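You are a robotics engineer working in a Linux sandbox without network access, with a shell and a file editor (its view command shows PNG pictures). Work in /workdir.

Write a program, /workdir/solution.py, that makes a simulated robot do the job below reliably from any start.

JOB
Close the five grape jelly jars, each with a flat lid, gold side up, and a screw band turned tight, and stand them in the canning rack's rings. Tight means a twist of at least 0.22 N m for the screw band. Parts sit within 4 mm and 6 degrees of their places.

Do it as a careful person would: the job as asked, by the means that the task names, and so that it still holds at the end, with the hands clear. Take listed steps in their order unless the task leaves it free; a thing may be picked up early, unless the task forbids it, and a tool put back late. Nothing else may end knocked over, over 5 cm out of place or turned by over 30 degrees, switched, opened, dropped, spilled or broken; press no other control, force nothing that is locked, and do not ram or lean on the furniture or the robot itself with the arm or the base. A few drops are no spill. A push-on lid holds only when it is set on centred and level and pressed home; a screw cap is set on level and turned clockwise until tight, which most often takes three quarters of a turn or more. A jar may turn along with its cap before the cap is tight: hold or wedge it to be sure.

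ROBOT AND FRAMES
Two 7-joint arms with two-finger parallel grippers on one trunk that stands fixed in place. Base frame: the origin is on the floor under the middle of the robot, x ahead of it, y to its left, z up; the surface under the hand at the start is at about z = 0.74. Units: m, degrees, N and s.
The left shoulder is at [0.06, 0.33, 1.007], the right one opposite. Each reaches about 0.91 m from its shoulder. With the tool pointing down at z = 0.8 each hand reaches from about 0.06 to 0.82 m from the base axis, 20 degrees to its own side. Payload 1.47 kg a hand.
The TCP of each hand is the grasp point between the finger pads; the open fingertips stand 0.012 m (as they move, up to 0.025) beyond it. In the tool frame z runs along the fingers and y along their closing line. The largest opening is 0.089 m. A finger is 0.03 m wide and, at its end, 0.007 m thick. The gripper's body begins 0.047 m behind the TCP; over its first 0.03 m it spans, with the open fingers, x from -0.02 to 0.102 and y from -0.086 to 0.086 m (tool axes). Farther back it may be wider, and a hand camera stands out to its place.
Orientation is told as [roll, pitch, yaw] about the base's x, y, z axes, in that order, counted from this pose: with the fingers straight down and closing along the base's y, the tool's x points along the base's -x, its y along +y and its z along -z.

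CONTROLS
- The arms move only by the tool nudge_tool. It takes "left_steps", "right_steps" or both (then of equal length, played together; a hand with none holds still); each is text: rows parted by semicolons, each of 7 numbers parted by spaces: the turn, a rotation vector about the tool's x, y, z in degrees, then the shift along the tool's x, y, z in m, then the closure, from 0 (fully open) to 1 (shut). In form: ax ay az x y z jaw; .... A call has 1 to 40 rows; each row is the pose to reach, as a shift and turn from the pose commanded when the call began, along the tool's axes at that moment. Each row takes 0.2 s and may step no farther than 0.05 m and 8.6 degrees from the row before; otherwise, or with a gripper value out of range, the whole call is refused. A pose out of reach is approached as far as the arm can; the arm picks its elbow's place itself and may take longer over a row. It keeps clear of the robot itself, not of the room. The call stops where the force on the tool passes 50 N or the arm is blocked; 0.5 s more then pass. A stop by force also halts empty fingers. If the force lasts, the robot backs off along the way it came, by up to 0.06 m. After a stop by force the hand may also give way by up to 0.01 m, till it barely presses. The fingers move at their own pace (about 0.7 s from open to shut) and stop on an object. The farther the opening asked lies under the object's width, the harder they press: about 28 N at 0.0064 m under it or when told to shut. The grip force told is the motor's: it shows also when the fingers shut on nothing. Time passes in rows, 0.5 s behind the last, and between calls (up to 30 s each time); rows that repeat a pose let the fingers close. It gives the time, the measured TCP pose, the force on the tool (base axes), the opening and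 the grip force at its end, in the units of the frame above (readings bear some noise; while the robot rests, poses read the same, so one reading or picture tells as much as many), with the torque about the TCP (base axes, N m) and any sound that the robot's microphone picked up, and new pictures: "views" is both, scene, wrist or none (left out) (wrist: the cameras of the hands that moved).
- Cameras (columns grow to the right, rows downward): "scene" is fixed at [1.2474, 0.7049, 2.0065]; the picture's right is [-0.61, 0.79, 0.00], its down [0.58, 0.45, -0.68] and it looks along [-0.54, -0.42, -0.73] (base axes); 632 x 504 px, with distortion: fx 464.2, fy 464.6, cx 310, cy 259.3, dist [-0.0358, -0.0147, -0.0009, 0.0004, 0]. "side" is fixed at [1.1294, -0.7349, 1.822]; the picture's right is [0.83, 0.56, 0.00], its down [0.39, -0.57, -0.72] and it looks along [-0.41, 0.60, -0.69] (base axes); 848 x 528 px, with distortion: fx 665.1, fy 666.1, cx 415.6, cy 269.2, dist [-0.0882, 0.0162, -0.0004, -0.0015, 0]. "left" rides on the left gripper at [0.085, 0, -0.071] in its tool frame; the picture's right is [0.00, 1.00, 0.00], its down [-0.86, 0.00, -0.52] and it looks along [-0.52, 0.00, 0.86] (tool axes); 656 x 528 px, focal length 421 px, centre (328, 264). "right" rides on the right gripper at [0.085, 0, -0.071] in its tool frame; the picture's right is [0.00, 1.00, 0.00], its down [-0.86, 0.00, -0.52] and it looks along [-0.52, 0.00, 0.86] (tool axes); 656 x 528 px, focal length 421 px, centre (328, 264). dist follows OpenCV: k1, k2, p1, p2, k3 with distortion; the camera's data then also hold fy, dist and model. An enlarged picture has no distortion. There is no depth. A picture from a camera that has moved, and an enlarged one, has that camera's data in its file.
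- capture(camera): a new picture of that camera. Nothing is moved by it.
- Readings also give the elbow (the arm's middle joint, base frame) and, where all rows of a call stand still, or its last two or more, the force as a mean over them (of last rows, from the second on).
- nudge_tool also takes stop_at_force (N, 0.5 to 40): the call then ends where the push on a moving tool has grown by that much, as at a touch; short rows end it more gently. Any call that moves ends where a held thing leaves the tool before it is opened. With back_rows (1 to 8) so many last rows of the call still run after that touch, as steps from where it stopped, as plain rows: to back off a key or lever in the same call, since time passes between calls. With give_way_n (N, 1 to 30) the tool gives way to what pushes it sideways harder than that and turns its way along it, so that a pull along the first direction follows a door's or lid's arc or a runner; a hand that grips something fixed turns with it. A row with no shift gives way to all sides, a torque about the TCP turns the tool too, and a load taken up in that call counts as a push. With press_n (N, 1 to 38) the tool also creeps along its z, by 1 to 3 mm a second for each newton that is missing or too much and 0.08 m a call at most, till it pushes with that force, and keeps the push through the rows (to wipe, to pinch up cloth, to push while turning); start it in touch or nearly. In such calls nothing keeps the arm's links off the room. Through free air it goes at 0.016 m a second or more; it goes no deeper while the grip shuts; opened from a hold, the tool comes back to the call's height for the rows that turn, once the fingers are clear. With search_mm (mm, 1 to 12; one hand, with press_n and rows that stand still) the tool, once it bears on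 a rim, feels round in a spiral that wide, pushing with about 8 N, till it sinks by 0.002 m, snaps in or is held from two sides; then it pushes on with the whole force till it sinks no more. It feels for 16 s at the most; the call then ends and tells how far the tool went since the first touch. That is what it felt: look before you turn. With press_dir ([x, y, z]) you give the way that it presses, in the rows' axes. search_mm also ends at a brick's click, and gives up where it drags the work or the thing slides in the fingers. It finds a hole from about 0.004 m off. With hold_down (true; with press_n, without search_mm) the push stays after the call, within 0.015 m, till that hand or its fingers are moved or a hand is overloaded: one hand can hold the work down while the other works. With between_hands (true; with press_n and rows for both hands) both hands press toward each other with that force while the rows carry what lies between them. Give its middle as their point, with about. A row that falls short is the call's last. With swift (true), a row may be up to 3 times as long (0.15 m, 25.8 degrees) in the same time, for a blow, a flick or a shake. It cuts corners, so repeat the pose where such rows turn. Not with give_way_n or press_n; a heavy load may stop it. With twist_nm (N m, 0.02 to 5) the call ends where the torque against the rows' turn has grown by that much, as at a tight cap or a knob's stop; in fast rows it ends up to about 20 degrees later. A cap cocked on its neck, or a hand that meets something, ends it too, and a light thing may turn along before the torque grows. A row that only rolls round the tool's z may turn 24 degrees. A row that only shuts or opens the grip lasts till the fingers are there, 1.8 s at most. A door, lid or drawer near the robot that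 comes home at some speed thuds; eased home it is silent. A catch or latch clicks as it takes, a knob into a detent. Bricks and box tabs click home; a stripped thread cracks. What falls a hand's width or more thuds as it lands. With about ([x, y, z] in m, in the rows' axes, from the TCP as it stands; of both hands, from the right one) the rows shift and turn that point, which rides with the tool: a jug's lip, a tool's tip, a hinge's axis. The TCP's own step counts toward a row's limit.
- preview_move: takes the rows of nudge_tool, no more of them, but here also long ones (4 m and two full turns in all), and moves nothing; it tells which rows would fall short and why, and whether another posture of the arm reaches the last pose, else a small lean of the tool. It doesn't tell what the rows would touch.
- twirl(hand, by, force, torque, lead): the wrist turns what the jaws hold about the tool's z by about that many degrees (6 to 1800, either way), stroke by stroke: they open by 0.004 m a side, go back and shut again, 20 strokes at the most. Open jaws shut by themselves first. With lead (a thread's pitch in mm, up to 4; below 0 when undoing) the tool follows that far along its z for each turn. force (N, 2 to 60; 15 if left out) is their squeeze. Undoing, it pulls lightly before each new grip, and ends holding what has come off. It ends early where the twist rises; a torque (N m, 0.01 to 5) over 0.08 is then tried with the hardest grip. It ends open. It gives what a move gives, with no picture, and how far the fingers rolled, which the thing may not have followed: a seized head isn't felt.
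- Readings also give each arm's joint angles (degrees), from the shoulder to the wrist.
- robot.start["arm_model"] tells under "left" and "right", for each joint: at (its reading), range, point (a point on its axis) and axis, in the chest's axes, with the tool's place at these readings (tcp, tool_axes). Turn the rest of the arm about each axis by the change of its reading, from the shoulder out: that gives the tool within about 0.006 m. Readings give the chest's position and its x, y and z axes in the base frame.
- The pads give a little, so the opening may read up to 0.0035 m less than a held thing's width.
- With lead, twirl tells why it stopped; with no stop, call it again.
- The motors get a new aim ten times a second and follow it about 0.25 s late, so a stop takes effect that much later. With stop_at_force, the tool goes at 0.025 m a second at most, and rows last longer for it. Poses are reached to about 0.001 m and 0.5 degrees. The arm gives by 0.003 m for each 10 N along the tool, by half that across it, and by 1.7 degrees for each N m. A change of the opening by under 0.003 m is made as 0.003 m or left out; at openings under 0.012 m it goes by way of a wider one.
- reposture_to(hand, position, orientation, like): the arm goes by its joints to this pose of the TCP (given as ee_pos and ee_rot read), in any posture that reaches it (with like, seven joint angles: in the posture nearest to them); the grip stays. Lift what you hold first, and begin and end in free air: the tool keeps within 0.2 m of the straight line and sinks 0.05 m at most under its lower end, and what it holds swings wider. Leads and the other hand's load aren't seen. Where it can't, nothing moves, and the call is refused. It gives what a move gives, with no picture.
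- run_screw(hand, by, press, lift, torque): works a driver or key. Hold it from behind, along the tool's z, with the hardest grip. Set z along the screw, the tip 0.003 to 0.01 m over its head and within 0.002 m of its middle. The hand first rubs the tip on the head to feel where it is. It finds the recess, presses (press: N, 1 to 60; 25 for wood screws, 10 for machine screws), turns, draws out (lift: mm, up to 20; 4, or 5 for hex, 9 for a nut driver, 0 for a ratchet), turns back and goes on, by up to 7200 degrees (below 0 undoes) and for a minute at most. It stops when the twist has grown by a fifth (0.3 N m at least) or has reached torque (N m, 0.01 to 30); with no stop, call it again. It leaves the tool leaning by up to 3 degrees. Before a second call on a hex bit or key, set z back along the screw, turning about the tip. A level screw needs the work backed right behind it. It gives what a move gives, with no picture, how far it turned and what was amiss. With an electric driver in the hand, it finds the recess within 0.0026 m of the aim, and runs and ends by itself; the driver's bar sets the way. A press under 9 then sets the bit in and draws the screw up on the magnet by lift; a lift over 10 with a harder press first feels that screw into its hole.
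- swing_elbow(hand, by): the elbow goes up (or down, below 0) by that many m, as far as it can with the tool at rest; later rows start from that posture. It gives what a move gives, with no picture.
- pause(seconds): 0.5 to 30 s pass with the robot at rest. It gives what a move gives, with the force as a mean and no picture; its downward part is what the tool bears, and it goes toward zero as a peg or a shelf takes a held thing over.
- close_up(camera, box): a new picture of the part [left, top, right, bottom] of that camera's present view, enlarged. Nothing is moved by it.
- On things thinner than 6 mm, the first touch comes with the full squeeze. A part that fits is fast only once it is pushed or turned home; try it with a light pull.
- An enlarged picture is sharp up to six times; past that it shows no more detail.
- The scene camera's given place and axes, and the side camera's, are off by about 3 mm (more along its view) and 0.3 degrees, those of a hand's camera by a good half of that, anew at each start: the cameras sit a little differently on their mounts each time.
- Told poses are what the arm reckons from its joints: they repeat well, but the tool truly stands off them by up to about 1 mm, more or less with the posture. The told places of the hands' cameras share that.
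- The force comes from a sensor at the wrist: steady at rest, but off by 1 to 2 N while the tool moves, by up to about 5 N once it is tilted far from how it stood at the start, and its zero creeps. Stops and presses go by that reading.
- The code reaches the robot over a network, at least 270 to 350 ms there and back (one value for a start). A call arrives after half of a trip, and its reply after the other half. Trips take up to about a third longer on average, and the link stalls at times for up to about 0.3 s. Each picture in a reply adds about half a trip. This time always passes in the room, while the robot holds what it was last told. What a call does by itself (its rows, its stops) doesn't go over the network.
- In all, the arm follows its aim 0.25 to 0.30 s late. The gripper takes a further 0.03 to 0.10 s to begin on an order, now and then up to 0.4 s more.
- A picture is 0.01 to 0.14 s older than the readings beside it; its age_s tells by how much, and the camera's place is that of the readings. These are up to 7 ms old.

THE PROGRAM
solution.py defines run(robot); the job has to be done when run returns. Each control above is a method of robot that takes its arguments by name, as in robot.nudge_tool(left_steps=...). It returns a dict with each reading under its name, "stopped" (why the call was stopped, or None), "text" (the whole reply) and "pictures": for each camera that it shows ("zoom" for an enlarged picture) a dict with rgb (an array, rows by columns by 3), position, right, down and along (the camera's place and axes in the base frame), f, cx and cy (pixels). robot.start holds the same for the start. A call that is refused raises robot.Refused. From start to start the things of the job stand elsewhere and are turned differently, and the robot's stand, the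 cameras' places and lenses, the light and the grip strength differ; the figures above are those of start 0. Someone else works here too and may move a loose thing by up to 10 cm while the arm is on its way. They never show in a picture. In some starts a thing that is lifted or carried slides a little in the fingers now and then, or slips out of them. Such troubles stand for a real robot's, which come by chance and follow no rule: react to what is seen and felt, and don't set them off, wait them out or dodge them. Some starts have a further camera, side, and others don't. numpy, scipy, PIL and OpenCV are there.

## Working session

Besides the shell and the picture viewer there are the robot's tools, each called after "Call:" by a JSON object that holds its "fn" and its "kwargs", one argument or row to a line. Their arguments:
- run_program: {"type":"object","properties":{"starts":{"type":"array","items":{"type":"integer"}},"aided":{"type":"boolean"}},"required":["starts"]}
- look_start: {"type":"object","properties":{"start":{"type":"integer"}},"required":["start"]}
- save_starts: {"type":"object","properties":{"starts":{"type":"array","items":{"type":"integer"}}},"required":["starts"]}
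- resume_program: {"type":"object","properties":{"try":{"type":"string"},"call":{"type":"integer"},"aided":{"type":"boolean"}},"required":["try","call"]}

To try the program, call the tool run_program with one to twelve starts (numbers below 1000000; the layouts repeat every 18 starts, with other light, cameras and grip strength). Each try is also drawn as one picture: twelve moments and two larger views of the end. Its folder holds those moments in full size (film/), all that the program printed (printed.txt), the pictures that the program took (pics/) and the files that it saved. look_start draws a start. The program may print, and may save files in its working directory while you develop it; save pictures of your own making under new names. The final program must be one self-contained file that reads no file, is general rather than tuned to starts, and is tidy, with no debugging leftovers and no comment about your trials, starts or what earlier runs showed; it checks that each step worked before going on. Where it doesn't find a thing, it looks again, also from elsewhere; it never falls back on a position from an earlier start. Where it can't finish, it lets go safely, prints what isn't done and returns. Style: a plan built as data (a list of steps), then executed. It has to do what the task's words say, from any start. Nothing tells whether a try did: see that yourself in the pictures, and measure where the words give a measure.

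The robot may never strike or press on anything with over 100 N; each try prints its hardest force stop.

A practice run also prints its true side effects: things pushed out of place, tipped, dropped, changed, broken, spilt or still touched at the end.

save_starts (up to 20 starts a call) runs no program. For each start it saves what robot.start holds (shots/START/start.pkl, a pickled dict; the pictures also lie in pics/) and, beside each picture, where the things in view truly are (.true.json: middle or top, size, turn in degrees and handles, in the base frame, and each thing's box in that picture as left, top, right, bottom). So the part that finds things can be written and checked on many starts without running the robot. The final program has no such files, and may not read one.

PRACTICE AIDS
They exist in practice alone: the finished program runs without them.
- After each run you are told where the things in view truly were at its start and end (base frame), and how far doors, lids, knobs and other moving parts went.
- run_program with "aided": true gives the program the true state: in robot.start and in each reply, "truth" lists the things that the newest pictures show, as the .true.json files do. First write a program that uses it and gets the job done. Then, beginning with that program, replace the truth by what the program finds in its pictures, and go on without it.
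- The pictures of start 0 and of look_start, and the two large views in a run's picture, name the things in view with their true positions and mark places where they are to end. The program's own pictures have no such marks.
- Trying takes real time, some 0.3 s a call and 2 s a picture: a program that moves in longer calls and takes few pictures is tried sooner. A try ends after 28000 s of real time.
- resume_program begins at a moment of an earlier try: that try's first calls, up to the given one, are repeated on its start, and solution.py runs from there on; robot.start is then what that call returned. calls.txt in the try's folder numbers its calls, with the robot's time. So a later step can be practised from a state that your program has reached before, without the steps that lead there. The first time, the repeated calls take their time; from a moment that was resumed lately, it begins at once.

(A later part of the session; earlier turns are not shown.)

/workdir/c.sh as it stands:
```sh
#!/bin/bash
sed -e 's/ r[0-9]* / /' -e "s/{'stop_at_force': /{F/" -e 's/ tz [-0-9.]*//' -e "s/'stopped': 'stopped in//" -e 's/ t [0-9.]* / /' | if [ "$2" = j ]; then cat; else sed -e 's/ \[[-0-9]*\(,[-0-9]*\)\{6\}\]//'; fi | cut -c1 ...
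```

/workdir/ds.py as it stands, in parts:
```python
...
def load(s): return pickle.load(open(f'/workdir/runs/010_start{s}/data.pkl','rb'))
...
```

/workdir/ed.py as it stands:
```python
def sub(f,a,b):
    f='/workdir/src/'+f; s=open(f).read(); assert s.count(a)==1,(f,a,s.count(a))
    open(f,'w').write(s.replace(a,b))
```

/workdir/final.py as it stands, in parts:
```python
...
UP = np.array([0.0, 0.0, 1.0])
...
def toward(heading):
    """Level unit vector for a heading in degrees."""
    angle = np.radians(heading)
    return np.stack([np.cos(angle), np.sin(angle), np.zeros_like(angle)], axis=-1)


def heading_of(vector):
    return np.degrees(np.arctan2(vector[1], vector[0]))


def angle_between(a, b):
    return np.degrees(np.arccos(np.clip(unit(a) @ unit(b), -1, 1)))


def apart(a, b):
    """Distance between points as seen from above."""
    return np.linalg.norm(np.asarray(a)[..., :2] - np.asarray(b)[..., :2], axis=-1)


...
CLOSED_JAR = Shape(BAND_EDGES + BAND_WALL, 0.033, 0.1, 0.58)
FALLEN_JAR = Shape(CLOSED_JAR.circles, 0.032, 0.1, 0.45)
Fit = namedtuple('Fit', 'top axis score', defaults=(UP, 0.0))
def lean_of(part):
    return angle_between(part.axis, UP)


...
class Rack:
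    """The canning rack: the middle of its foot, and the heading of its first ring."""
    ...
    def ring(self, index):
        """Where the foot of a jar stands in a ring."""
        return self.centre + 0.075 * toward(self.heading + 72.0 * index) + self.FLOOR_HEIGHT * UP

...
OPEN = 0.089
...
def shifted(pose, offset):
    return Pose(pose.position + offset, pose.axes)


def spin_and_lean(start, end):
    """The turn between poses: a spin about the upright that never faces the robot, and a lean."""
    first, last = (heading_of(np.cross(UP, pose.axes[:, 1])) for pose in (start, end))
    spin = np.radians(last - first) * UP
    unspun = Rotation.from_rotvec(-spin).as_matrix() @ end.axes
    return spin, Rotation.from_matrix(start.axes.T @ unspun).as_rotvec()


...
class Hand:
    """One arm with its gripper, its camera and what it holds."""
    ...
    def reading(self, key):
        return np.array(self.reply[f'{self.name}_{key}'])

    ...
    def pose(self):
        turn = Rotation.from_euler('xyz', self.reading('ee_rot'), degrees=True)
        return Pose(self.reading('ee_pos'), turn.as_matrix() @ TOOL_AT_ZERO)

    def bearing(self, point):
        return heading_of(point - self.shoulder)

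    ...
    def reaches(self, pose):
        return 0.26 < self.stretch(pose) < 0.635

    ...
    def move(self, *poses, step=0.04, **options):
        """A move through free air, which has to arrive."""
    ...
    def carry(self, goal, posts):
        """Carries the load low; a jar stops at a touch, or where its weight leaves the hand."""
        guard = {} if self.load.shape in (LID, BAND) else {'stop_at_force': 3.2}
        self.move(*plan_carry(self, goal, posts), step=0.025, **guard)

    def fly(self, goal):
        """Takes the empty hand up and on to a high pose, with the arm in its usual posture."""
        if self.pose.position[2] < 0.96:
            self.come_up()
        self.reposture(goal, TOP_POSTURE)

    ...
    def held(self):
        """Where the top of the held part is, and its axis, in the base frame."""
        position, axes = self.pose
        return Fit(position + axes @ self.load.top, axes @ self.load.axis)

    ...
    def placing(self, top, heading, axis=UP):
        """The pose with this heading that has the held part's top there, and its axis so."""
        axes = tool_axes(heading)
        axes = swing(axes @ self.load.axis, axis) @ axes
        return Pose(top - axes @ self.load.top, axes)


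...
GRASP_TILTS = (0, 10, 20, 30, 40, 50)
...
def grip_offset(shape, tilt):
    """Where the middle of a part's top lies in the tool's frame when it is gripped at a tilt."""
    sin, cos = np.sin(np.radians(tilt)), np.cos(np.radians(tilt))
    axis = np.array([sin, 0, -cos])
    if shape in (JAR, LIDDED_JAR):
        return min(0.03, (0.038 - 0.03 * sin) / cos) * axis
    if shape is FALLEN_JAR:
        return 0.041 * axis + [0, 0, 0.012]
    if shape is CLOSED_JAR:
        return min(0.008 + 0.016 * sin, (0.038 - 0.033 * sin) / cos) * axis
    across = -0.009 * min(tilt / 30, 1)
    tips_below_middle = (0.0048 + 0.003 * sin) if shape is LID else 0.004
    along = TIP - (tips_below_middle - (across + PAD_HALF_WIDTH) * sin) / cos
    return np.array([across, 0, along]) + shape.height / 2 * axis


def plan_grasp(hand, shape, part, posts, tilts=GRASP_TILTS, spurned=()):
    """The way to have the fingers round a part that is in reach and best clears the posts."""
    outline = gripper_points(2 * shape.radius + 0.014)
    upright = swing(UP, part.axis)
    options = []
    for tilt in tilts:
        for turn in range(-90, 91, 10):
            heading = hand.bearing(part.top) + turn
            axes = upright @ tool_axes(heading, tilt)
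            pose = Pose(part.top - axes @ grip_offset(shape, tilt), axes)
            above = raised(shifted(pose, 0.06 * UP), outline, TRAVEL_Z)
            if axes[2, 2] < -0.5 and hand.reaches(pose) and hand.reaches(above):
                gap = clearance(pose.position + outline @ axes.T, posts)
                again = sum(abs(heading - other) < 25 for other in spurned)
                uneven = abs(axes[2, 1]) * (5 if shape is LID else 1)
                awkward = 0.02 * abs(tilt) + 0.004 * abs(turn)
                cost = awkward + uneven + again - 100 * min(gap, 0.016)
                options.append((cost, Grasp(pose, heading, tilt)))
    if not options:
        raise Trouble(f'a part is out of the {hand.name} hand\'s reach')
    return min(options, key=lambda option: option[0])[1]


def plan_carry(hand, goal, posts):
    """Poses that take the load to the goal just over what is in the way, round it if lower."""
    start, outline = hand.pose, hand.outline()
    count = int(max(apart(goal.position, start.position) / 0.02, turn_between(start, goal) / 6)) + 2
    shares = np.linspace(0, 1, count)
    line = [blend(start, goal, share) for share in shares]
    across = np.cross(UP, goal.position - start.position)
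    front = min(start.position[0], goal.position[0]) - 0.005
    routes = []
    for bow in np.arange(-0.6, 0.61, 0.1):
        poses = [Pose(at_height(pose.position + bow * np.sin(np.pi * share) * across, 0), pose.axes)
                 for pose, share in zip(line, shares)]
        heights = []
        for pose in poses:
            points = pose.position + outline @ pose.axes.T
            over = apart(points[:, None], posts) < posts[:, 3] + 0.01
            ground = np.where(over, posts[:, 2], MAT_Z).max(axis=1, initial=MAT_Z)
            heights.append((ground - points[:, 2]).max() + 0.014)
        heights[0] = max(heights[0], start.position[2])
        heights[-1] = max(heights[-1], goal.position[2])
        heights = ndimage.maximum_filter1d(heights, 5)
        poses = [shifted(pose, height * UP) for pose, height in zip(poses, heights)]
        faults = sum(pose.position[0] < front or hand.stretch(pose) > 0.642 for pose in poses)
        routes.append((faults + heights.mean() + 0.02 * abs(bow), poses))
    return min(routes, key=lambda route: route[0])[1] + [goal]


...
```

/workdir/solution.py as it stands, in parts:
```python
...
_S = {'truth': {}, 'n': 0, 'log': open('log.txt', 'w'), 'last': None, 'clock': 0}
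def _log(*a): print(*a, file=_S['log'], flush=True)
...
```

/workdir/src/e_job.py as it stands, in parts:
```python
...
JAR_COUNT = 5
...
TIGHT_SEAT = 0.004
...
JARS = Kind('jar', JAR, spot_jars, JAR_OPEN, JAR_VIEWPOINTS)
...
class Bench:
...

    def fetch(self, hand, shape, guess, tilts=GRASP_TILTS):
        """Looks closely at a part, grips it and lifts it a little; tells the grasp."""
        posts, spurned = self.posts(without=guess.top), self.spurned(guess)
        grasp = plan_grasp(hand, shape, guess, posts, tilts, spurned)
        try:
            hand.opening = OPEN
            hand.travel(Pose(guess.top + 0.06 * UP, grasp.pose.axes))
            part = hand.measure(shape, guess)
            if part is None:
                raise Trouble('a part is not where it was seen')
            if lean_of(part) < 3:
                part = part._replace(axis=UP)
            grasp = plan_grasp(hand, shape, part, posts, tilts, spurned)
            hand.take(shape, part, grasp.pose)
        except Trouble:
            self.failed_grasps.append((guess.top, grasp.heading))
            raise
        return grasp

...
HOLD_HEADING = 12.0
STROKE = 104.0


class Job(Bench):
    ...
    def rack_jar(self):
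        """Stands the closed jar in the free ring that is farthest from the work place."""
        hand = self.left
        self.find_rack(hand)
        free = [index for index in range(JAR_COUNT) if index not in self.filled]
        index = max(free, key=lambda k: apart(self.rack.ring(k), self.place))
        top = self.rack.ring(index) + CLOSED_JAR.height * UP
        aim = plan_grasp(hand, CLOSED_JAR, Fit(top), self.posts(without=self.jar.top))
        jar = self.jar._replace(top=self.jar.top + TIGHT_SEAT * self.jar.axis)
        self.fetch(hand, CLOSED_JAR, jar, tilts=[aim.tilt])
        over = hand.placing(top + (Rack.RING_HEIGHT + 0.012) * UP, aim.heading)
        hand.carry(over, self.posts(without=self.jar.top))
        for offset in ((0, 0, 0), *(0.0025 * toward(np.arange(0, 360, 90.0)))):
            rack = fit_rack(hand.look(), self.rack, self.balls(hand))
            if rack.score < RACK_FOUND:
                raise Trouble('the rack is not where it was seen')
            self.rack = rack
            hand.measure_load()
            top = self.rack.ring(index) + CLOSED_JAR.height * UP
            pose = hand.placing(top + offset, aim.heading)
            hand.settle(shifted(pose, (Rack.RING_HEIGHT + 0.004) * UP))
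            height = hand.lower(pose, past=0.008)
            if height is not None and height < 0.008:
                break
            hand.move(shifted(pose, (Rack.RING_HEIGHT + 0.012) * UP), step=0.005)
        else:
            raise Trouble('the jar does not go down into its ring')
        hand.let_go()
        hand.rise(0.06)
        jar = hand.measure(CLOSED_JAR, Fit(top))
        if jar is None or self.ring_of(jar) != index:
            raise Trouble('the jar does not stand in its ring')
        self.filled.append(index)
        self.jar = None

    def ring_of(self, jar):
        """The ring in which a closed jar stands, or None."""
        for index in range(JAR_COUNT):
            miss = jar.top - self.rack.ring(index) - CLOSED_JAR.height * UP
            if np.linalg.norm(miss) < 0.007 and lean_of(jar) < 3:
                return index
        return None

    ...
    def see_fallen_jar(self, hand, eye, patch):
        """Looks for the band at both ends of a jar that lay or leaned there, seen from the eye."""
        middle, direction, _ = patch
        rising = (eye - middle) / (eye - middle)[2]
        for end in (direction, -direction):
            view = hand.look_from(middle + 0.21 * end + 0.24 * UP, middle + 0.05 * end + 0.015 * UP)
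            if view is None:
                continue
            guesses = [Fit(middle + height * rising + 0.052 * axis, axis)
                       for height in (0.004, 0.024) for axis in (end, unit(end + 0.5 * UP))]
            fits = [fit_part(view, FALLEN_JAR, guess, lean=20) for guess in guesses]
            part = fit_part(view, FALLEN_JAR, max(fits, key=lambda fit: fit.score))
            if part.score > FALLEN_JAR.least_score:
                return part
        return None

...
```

```bash
cd /workdir && ls runs/029_start14/film | tail -4; ls runs/029_start14/pics | tail -5; cat mont.py | head -20; python3 - <<'E'
import cv2,glob,numpy as np
a=cv2.imread(sorted(glob.glob('/workdir/runs/029_start14/fit_0[34]*.jpg'))[-1])
fs=sorted(glob.glob('/workdir/runs/029_start14/pics/*left.png')); b=cv2.imread(fs[-1])
c=cv2.imread('/workdir/runs/029_start10/fit_0201.jpg')
fs=sorted(glob.glob('/workdir/runs/029_start10/pics/*left.png')); d=cv2.imread(fs[-1])
R=lambda i:cv2.resize(i,(560,450))
cv2.imwrite('/workdir/v/m.png',np.vstack([np.hstack([R(a),R(b)]),np.hstack([R(c),R(d)])]))
E
for s in 0 6 9 16; do grep -E "nudge l 1 .* w 0.06[0-9]* 2" runs/029_start$s/log.txt | grep -E ",0\.7[789][0-9]*\] " | ./c.sh 110; done
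```

```text
08_1095s.png
09_1290s.png
10_1598s.png
11_1745s.png
707_zoom.png
709_zoom.json
709_zoom.png
720_scene.json
720_scene.png
import sys
from PIL import Image, ImageDraw
def mont(files,out,cols=3,w=656,h=528):
    rows=(len(files)+cols-1)//cols
    W=Image.new('RGB',(cols*w,rows*h))
    for j,f in enumerate(files):
        im=Image.open(f).convert('RGB'); im.thumbnail((w,h))
        ImageDraw.Draw(im).text((3,3),'/'.join(f.split('/')[-3:]),fill=(255,255,0))
        W.paste(im,(w*(j%cols),h*(j//cols)))
    W.save(out)
if __name__=='__main__':
    cols=int(sys.argv[2]); w=int(sys.argv[3])
    mont(sys.argv[4:],sys.argv[1],cols,w,int(w*528/656))
352 nudge l 1  [0.4672,0.1556,0.78] [-23.3,35.6,159.8] [-1.5,0.7,1.1] w 0.0629 27.5 
180 nudge l 1  [0.4113,0.1264,0.7819] [-27.1,35.3,162.4] [1.5,-1.0,2.5] w 0.0625 28.0 
199 nudge l 1  [0.5004,0.1907,0.7816] [-20.3,38.1,155.1] [-0.2,-2.7,0.0] w 0.0619 28.0 
224 nudge l 1  [0.5239,0.1449,0.7829] [-6.7,-38.2,94.1] [2.0,-0.6,1.7] w 0.0629 27.5 
331 nudge l 1  [0.4374,0.2271,0.7807] [29.4,35.1,151.5] [-1.7,1.4,1.5] w 0.0631 27.5 
```

View /workdir/v/m.png

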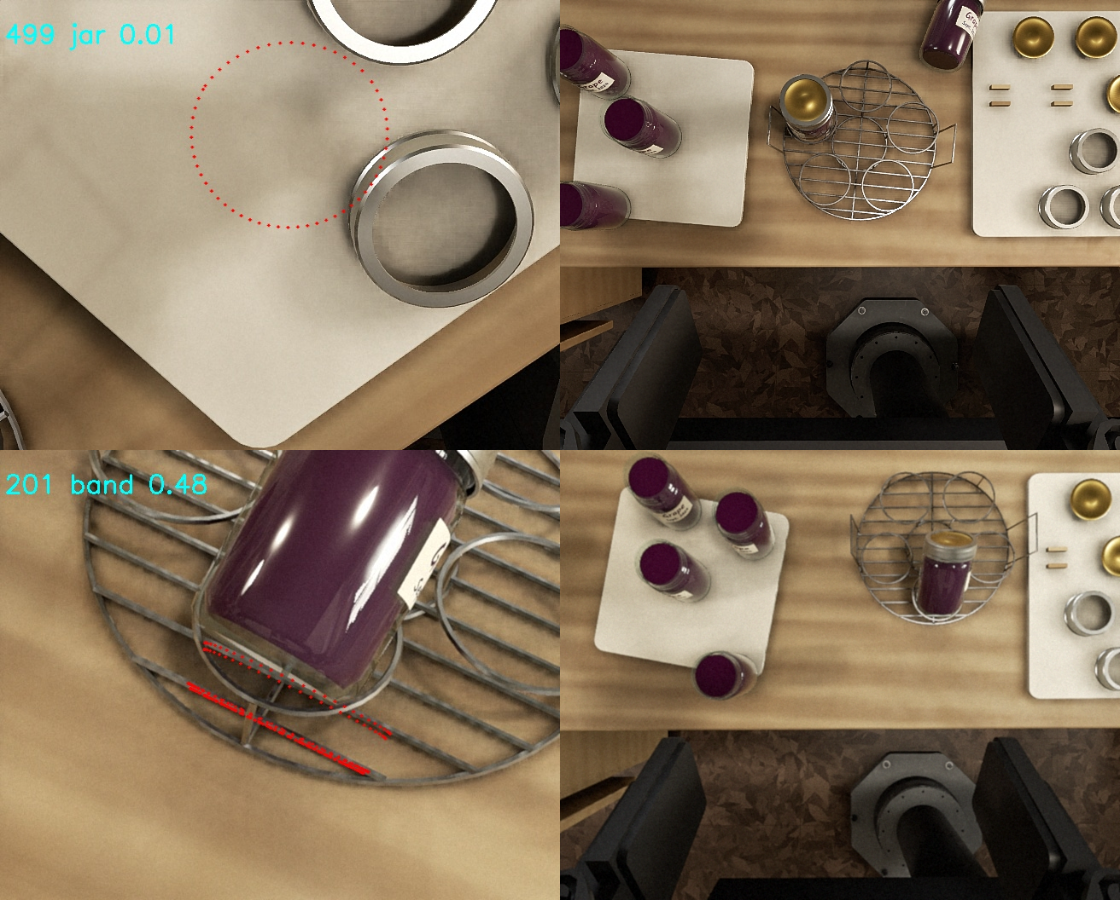

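```bash
cd /workdir && rm -rf src_v4 && cp -r src src_v4 && cat > /tmp/e3.py <<'E'
from ed import sub
sub('d_hand.py', '''def spin_and_lean(start, end):
    """The turn between poses: a spin about the upright that never faces the robot, and a lean."""
    first, last = (heading_of(np.cross(UP, pose.axes[:, 1])) for pose in (start, end))
    spin = np.radians(last - first) * UP
''', '''def facing(pose):
    """The heading of the tool's camera side."""
    return heading_of(np.cross(UP, pose.axes[:, 1]))


def spin_and_lean(start, end):
    """The turn between poses: a spin about the upright that never faces the robot, and a lean."""
    spin = np.radians(facing(end) - facing(start)) * UP
''')
sub('d_hand.py', '''    def fly(self, goal):
''', '''    def carry_fenced(self, top, posts):
        """Carries a jar with a finger ahead and one behind, which keep it from tipping over."""
        here = self.held().top
        way = toward(heading_of(top - here))
        headings = [heading for heading in self.bearing(top) + np.arange(-110, 101, 10.0)
                    if all(self.reaches(self.placing(point, heading)) for point in (here, top))]
        heading = min(headings, default=self.bearing(top), key=lambda heading: (
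            abs(toward(heading) @ way) + 0.002 * abs(heading - facing(self.pose))))
        for point in (here, top):
            self.carry(self.placing(point, heading), posts)

    def fly(self, goal):
''')
sub('d_hand.py', '''def plan_grasp(hand, shape, part, posts, tilts=GRASP_TILTS, spurned=()):''',
 '''def plan_grasp(hand, shape, part, posts, tilts=GRASP_TILTS, spurned=(), best_turn=0.0):''')
sub('d_hand.py', '''0.004 * abs(turn)
''', '''0.004 * abs(turn - best_turn)
''')
sub('d_hand.py', '''min(0.008 + 0.016 * sin,''', '''min(0.012 + 0.01 * sin,''')
sub('d_hand.py', '''            heights.append((ground - points[:, 2]).max() + 0.014)
''', '''            heights.append((ground - points[:, 2]).max() + margin)
''')
sub('d_hand.py', '''    front = min(start.position[0], goal.position[0]) - 0.005
''', '''    front = min(start.position[0], goal.position[0]) - 0.005
    margin = 0.01 if hand.load.shape is CLOSED_JAR else 0.014
''')
sub('e_job.py', '''    def fetch(self, hand, shape, guess, tilts=GRASP_TILTS):''', '''    def fetch(self, hand, shape, guess, tilts=GRASP_TILTS, best_turn=0.0):''')
sub('e_job.py', '''plan_grasp(hand, shape, guess, posts, tilts, spurned)''', '''plan_grasp(hand, shape, guess, posts, tilts, spurned, best_turn)''')
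sub('e_job.py', '''plan_grasp(hand, shape, part, posts, tilts, spurned)''', '''plan_grasp(hand, shape, part, posts, tilts, spurned, best_turn)''')
sub('e_job.py', '''        top = self.rack.ring(index) + CLOSED_JAR.height * UP
        aim = plan_grasp(hand, CLOSED_JAR, Fit(top), self.posts(without=self.jar.top))
        jar = self.jar._replace(top=self.jar.top + TIGHT_SEAT * self.jar.axis)
        self.fetch(hand, CLOSED_JAR, jar, tilts=[aim.tilt])
        over = hand.placing(top + (Rack.RING_HEIGHT + 0.012) * UP, aim.heading)
        hand.carry(over, self.posts(without=self.jar.top))
''', '''        tops = [self.rack.ring(k) + CLOSED_JAR.height * UP for k in self.way_to(index)]
        posts = self.posts(without=self.jar.top)
        aim = plan_grasp(hand, CLOSED_JAR, Fit(tops[-1]), posts)
        jar = self.jar._replace(top=self.jar.top + TIGHT_SEAT * self.jar.axis)
        abreast = (heading_of(tops[0] - jar.top) - hand.bearing(jar.top) + 20) % 180 - 110
        self.fetch(hand, CLOSED_JAR, jar, [aim.tilt], abreast)
        for top in tops:
            hand.carry_fenced(top + OVER_RINGS * UP, posts)
        hand.carry(hand.placing(tops[-1] + OVER_RINGS * UP, aim.heading), posts)
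''')
sub('e_job.py', '''            hand.move(shifted(pose, (Rack.RING_HEIGHT + 0.012) * UP), step=0.005)
''', '''            hand.move(shifted(pose, OVER_RINGS * UP), step=0.005)
''')
sub('e_job.py', '''    def ring_of(self, jar):
''', '''    def way_to(self, index):
        """The free rings on the way round the rack, from the one nearest the jar to this one."""
        first = min(range(JAR_COUNT), key=lambda k: apart(self.rack.ring(k), self.jar.top))
        steps = (index - first + 2) % JAR_COUNT - 2
        rings = (first + np.sign(steps) * np.arange(abs(steps) + 1)) % JAR_COUNT
        return [ring for ring in rings if ring not in self.filled]

    def ring_of(self, jar):
''')
sub('e_job.py', '''STROKE = 104.0
''', '''STROKE = 104.0
OVER_RINGS = Rack.RING_HEIGHT + 0.008
''')
sub('e_job.py', '''            if part.score > FALLEN_JAR.least_score:
''', '''            if part.score > FALLEN_JAR.least_score and lean_of(part) < 100:
''')
E
PYTHONPATH=/workdir python3 /tmp/e3.py && cat > f4.py <<'E'


# ======== development: slack-grip slips at given distances along the carry to the rack ========
_KEYS = [0.4866, 0.4639, 0.4433, 0.3935, 0.4794, 0.4288, 0.4596, 0.4352, 0.4233, 0.4927, 0.4144, 0.4381, 0.5192, 0.3736, 0.4674, 0.4415, 0.3678, 0.4445]
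_F = {'left': None, 'n': 0}
TRIES = 14
def _truth(job, tag):
    job.left.robot.capture(camera='scene')
    T = [t for t in _S['last'] if 'jar' in t['name'] and all(apart(t['centre'], j.top) > 0.03 for j in job.loose[JARS]) and all(apart(t['centre'], job.rack.ring(k)) > 0.01 for k in job.filled)]
    p = _F['at']; d = sorted(apart(p, job.rack.ring(k)) for k in range(5))
    _log('   TRUTH', tag, 'at', p[:2].round(3), 'rings %.0f %.0f' % (d[0] * 1e3, d[1] * 1e3), 'skew', _F['skew'], 'tilt', _F['tilt'], 'held' if job.left.load else 'lost', [(t['centre'], t['tilt']) for t in T])
_play = Hand.play
def _pl(h, rows, **options):
    if _F['left'] is None or options.get('stop_at_force') != 3.2 or not h.load or h.load.shape is not CLOSED_JAR: return _play(h, rows, **options)
    pos, axes = h.pose
    tops = [h.held().top] + [pos + axes @ (s + Rotation.from_rotvec(t, degrees=True).apply(h.load.top)) for t, s in rows]
    gone = np.cumsum([apart(a, b) for a, b in zip(tops, tops[1:])])
    if gone[-1] < _F['left'] + 0.002:
        _F['left'] -= gone[-1] if gone[-1] > 0.02 else 0
        return _play(h, rows, **options)
    k = int(np.argmax(gone > _F['left'])); share = 1 - (gone[k] - _F['left']) / apart(tops[k], tops[k + 1]); _F['left'] = None
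    prev = rows[k - 1] if k else (np.zeros(3), np.zeros(3))
    rows = rows[:k] + [tuple(a + share * (b - a) for a, b in zip(prev, rows[k]))] + rows[k:]; rows = rows[:40]
    _F['at'] = tops[k] + share * (tops[k + 1] - tops[k]); _F['hit'] = True
    _F['skew'] = round(float(np.degrees(np.arcsin(min(1, abs(toward(facing(h.pose)) @ toward(heading_of(tops[-1] - tops[0]))))))))
    _F['tilt'] = round(float(angle_between(axes[:, 2], -UP)))
    jaw = np.clip(1 - h.opening / OPEN, 0, 1); loose = 1 - (float(h.reading('width')) + 0.0006) / OPEN
    _log('   FAULT slack in row', k + 2, 'of', len(rows))
    text = ';'.join(' '.join(f'{v:.5f}' for v in (*t, *s, loose if i > k else jaw)) for i, (t, s) in enumerate(rows))
    h.reply = h.robot.nudge_tool(**{f'{h.name}_steps': text}, **options)
    return h.reply['stopped']
Hand.play = _pl
def _make_plan2(job, inner=make_plan):
    start = int(np.argmin(np.abs(np.array(_KEYS) - job.left.reading('ee_pos')[0])))
    rng = np.random.default_rng(start + SEED); todo = {j: [rng.uniform(*r) for r in RANGES] for j in range(1, LAST + 1)}
    def wrap(st):
        def act():
            if st.title.startswith('stand') and todo[st.jar]:
                first = min(apart(job.rack.ring(k), job.jar.top) for k in range(5))
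                _F['left'] = max(first + todo[st.jar].pop(0), 0.003)
            try: return st.action()
            finally:
                _F['left'] = None
                if _F.pop('hit', None): _truth(job, 'after slack')
        return st._replace(action=act)
    return [wrap(s) for s in inner(job) if (s.jar or 0) <= LAST and (s.title != 'check the rack' or LAST == 5)]
make_plan = _make_plan2
E
./build.sh dev; awk 'length>100' final.py; cat f4.py >> solution.py; echo "SEED, LAST, RANGES = 0, 2, [(-0.07, -0.045), (-0.05, -0.015), (0.012, 0.08), (0.1, 0.165)]" >> solution.py; python3 -m py_compile solution.py
```

```text
1617 final.py
```

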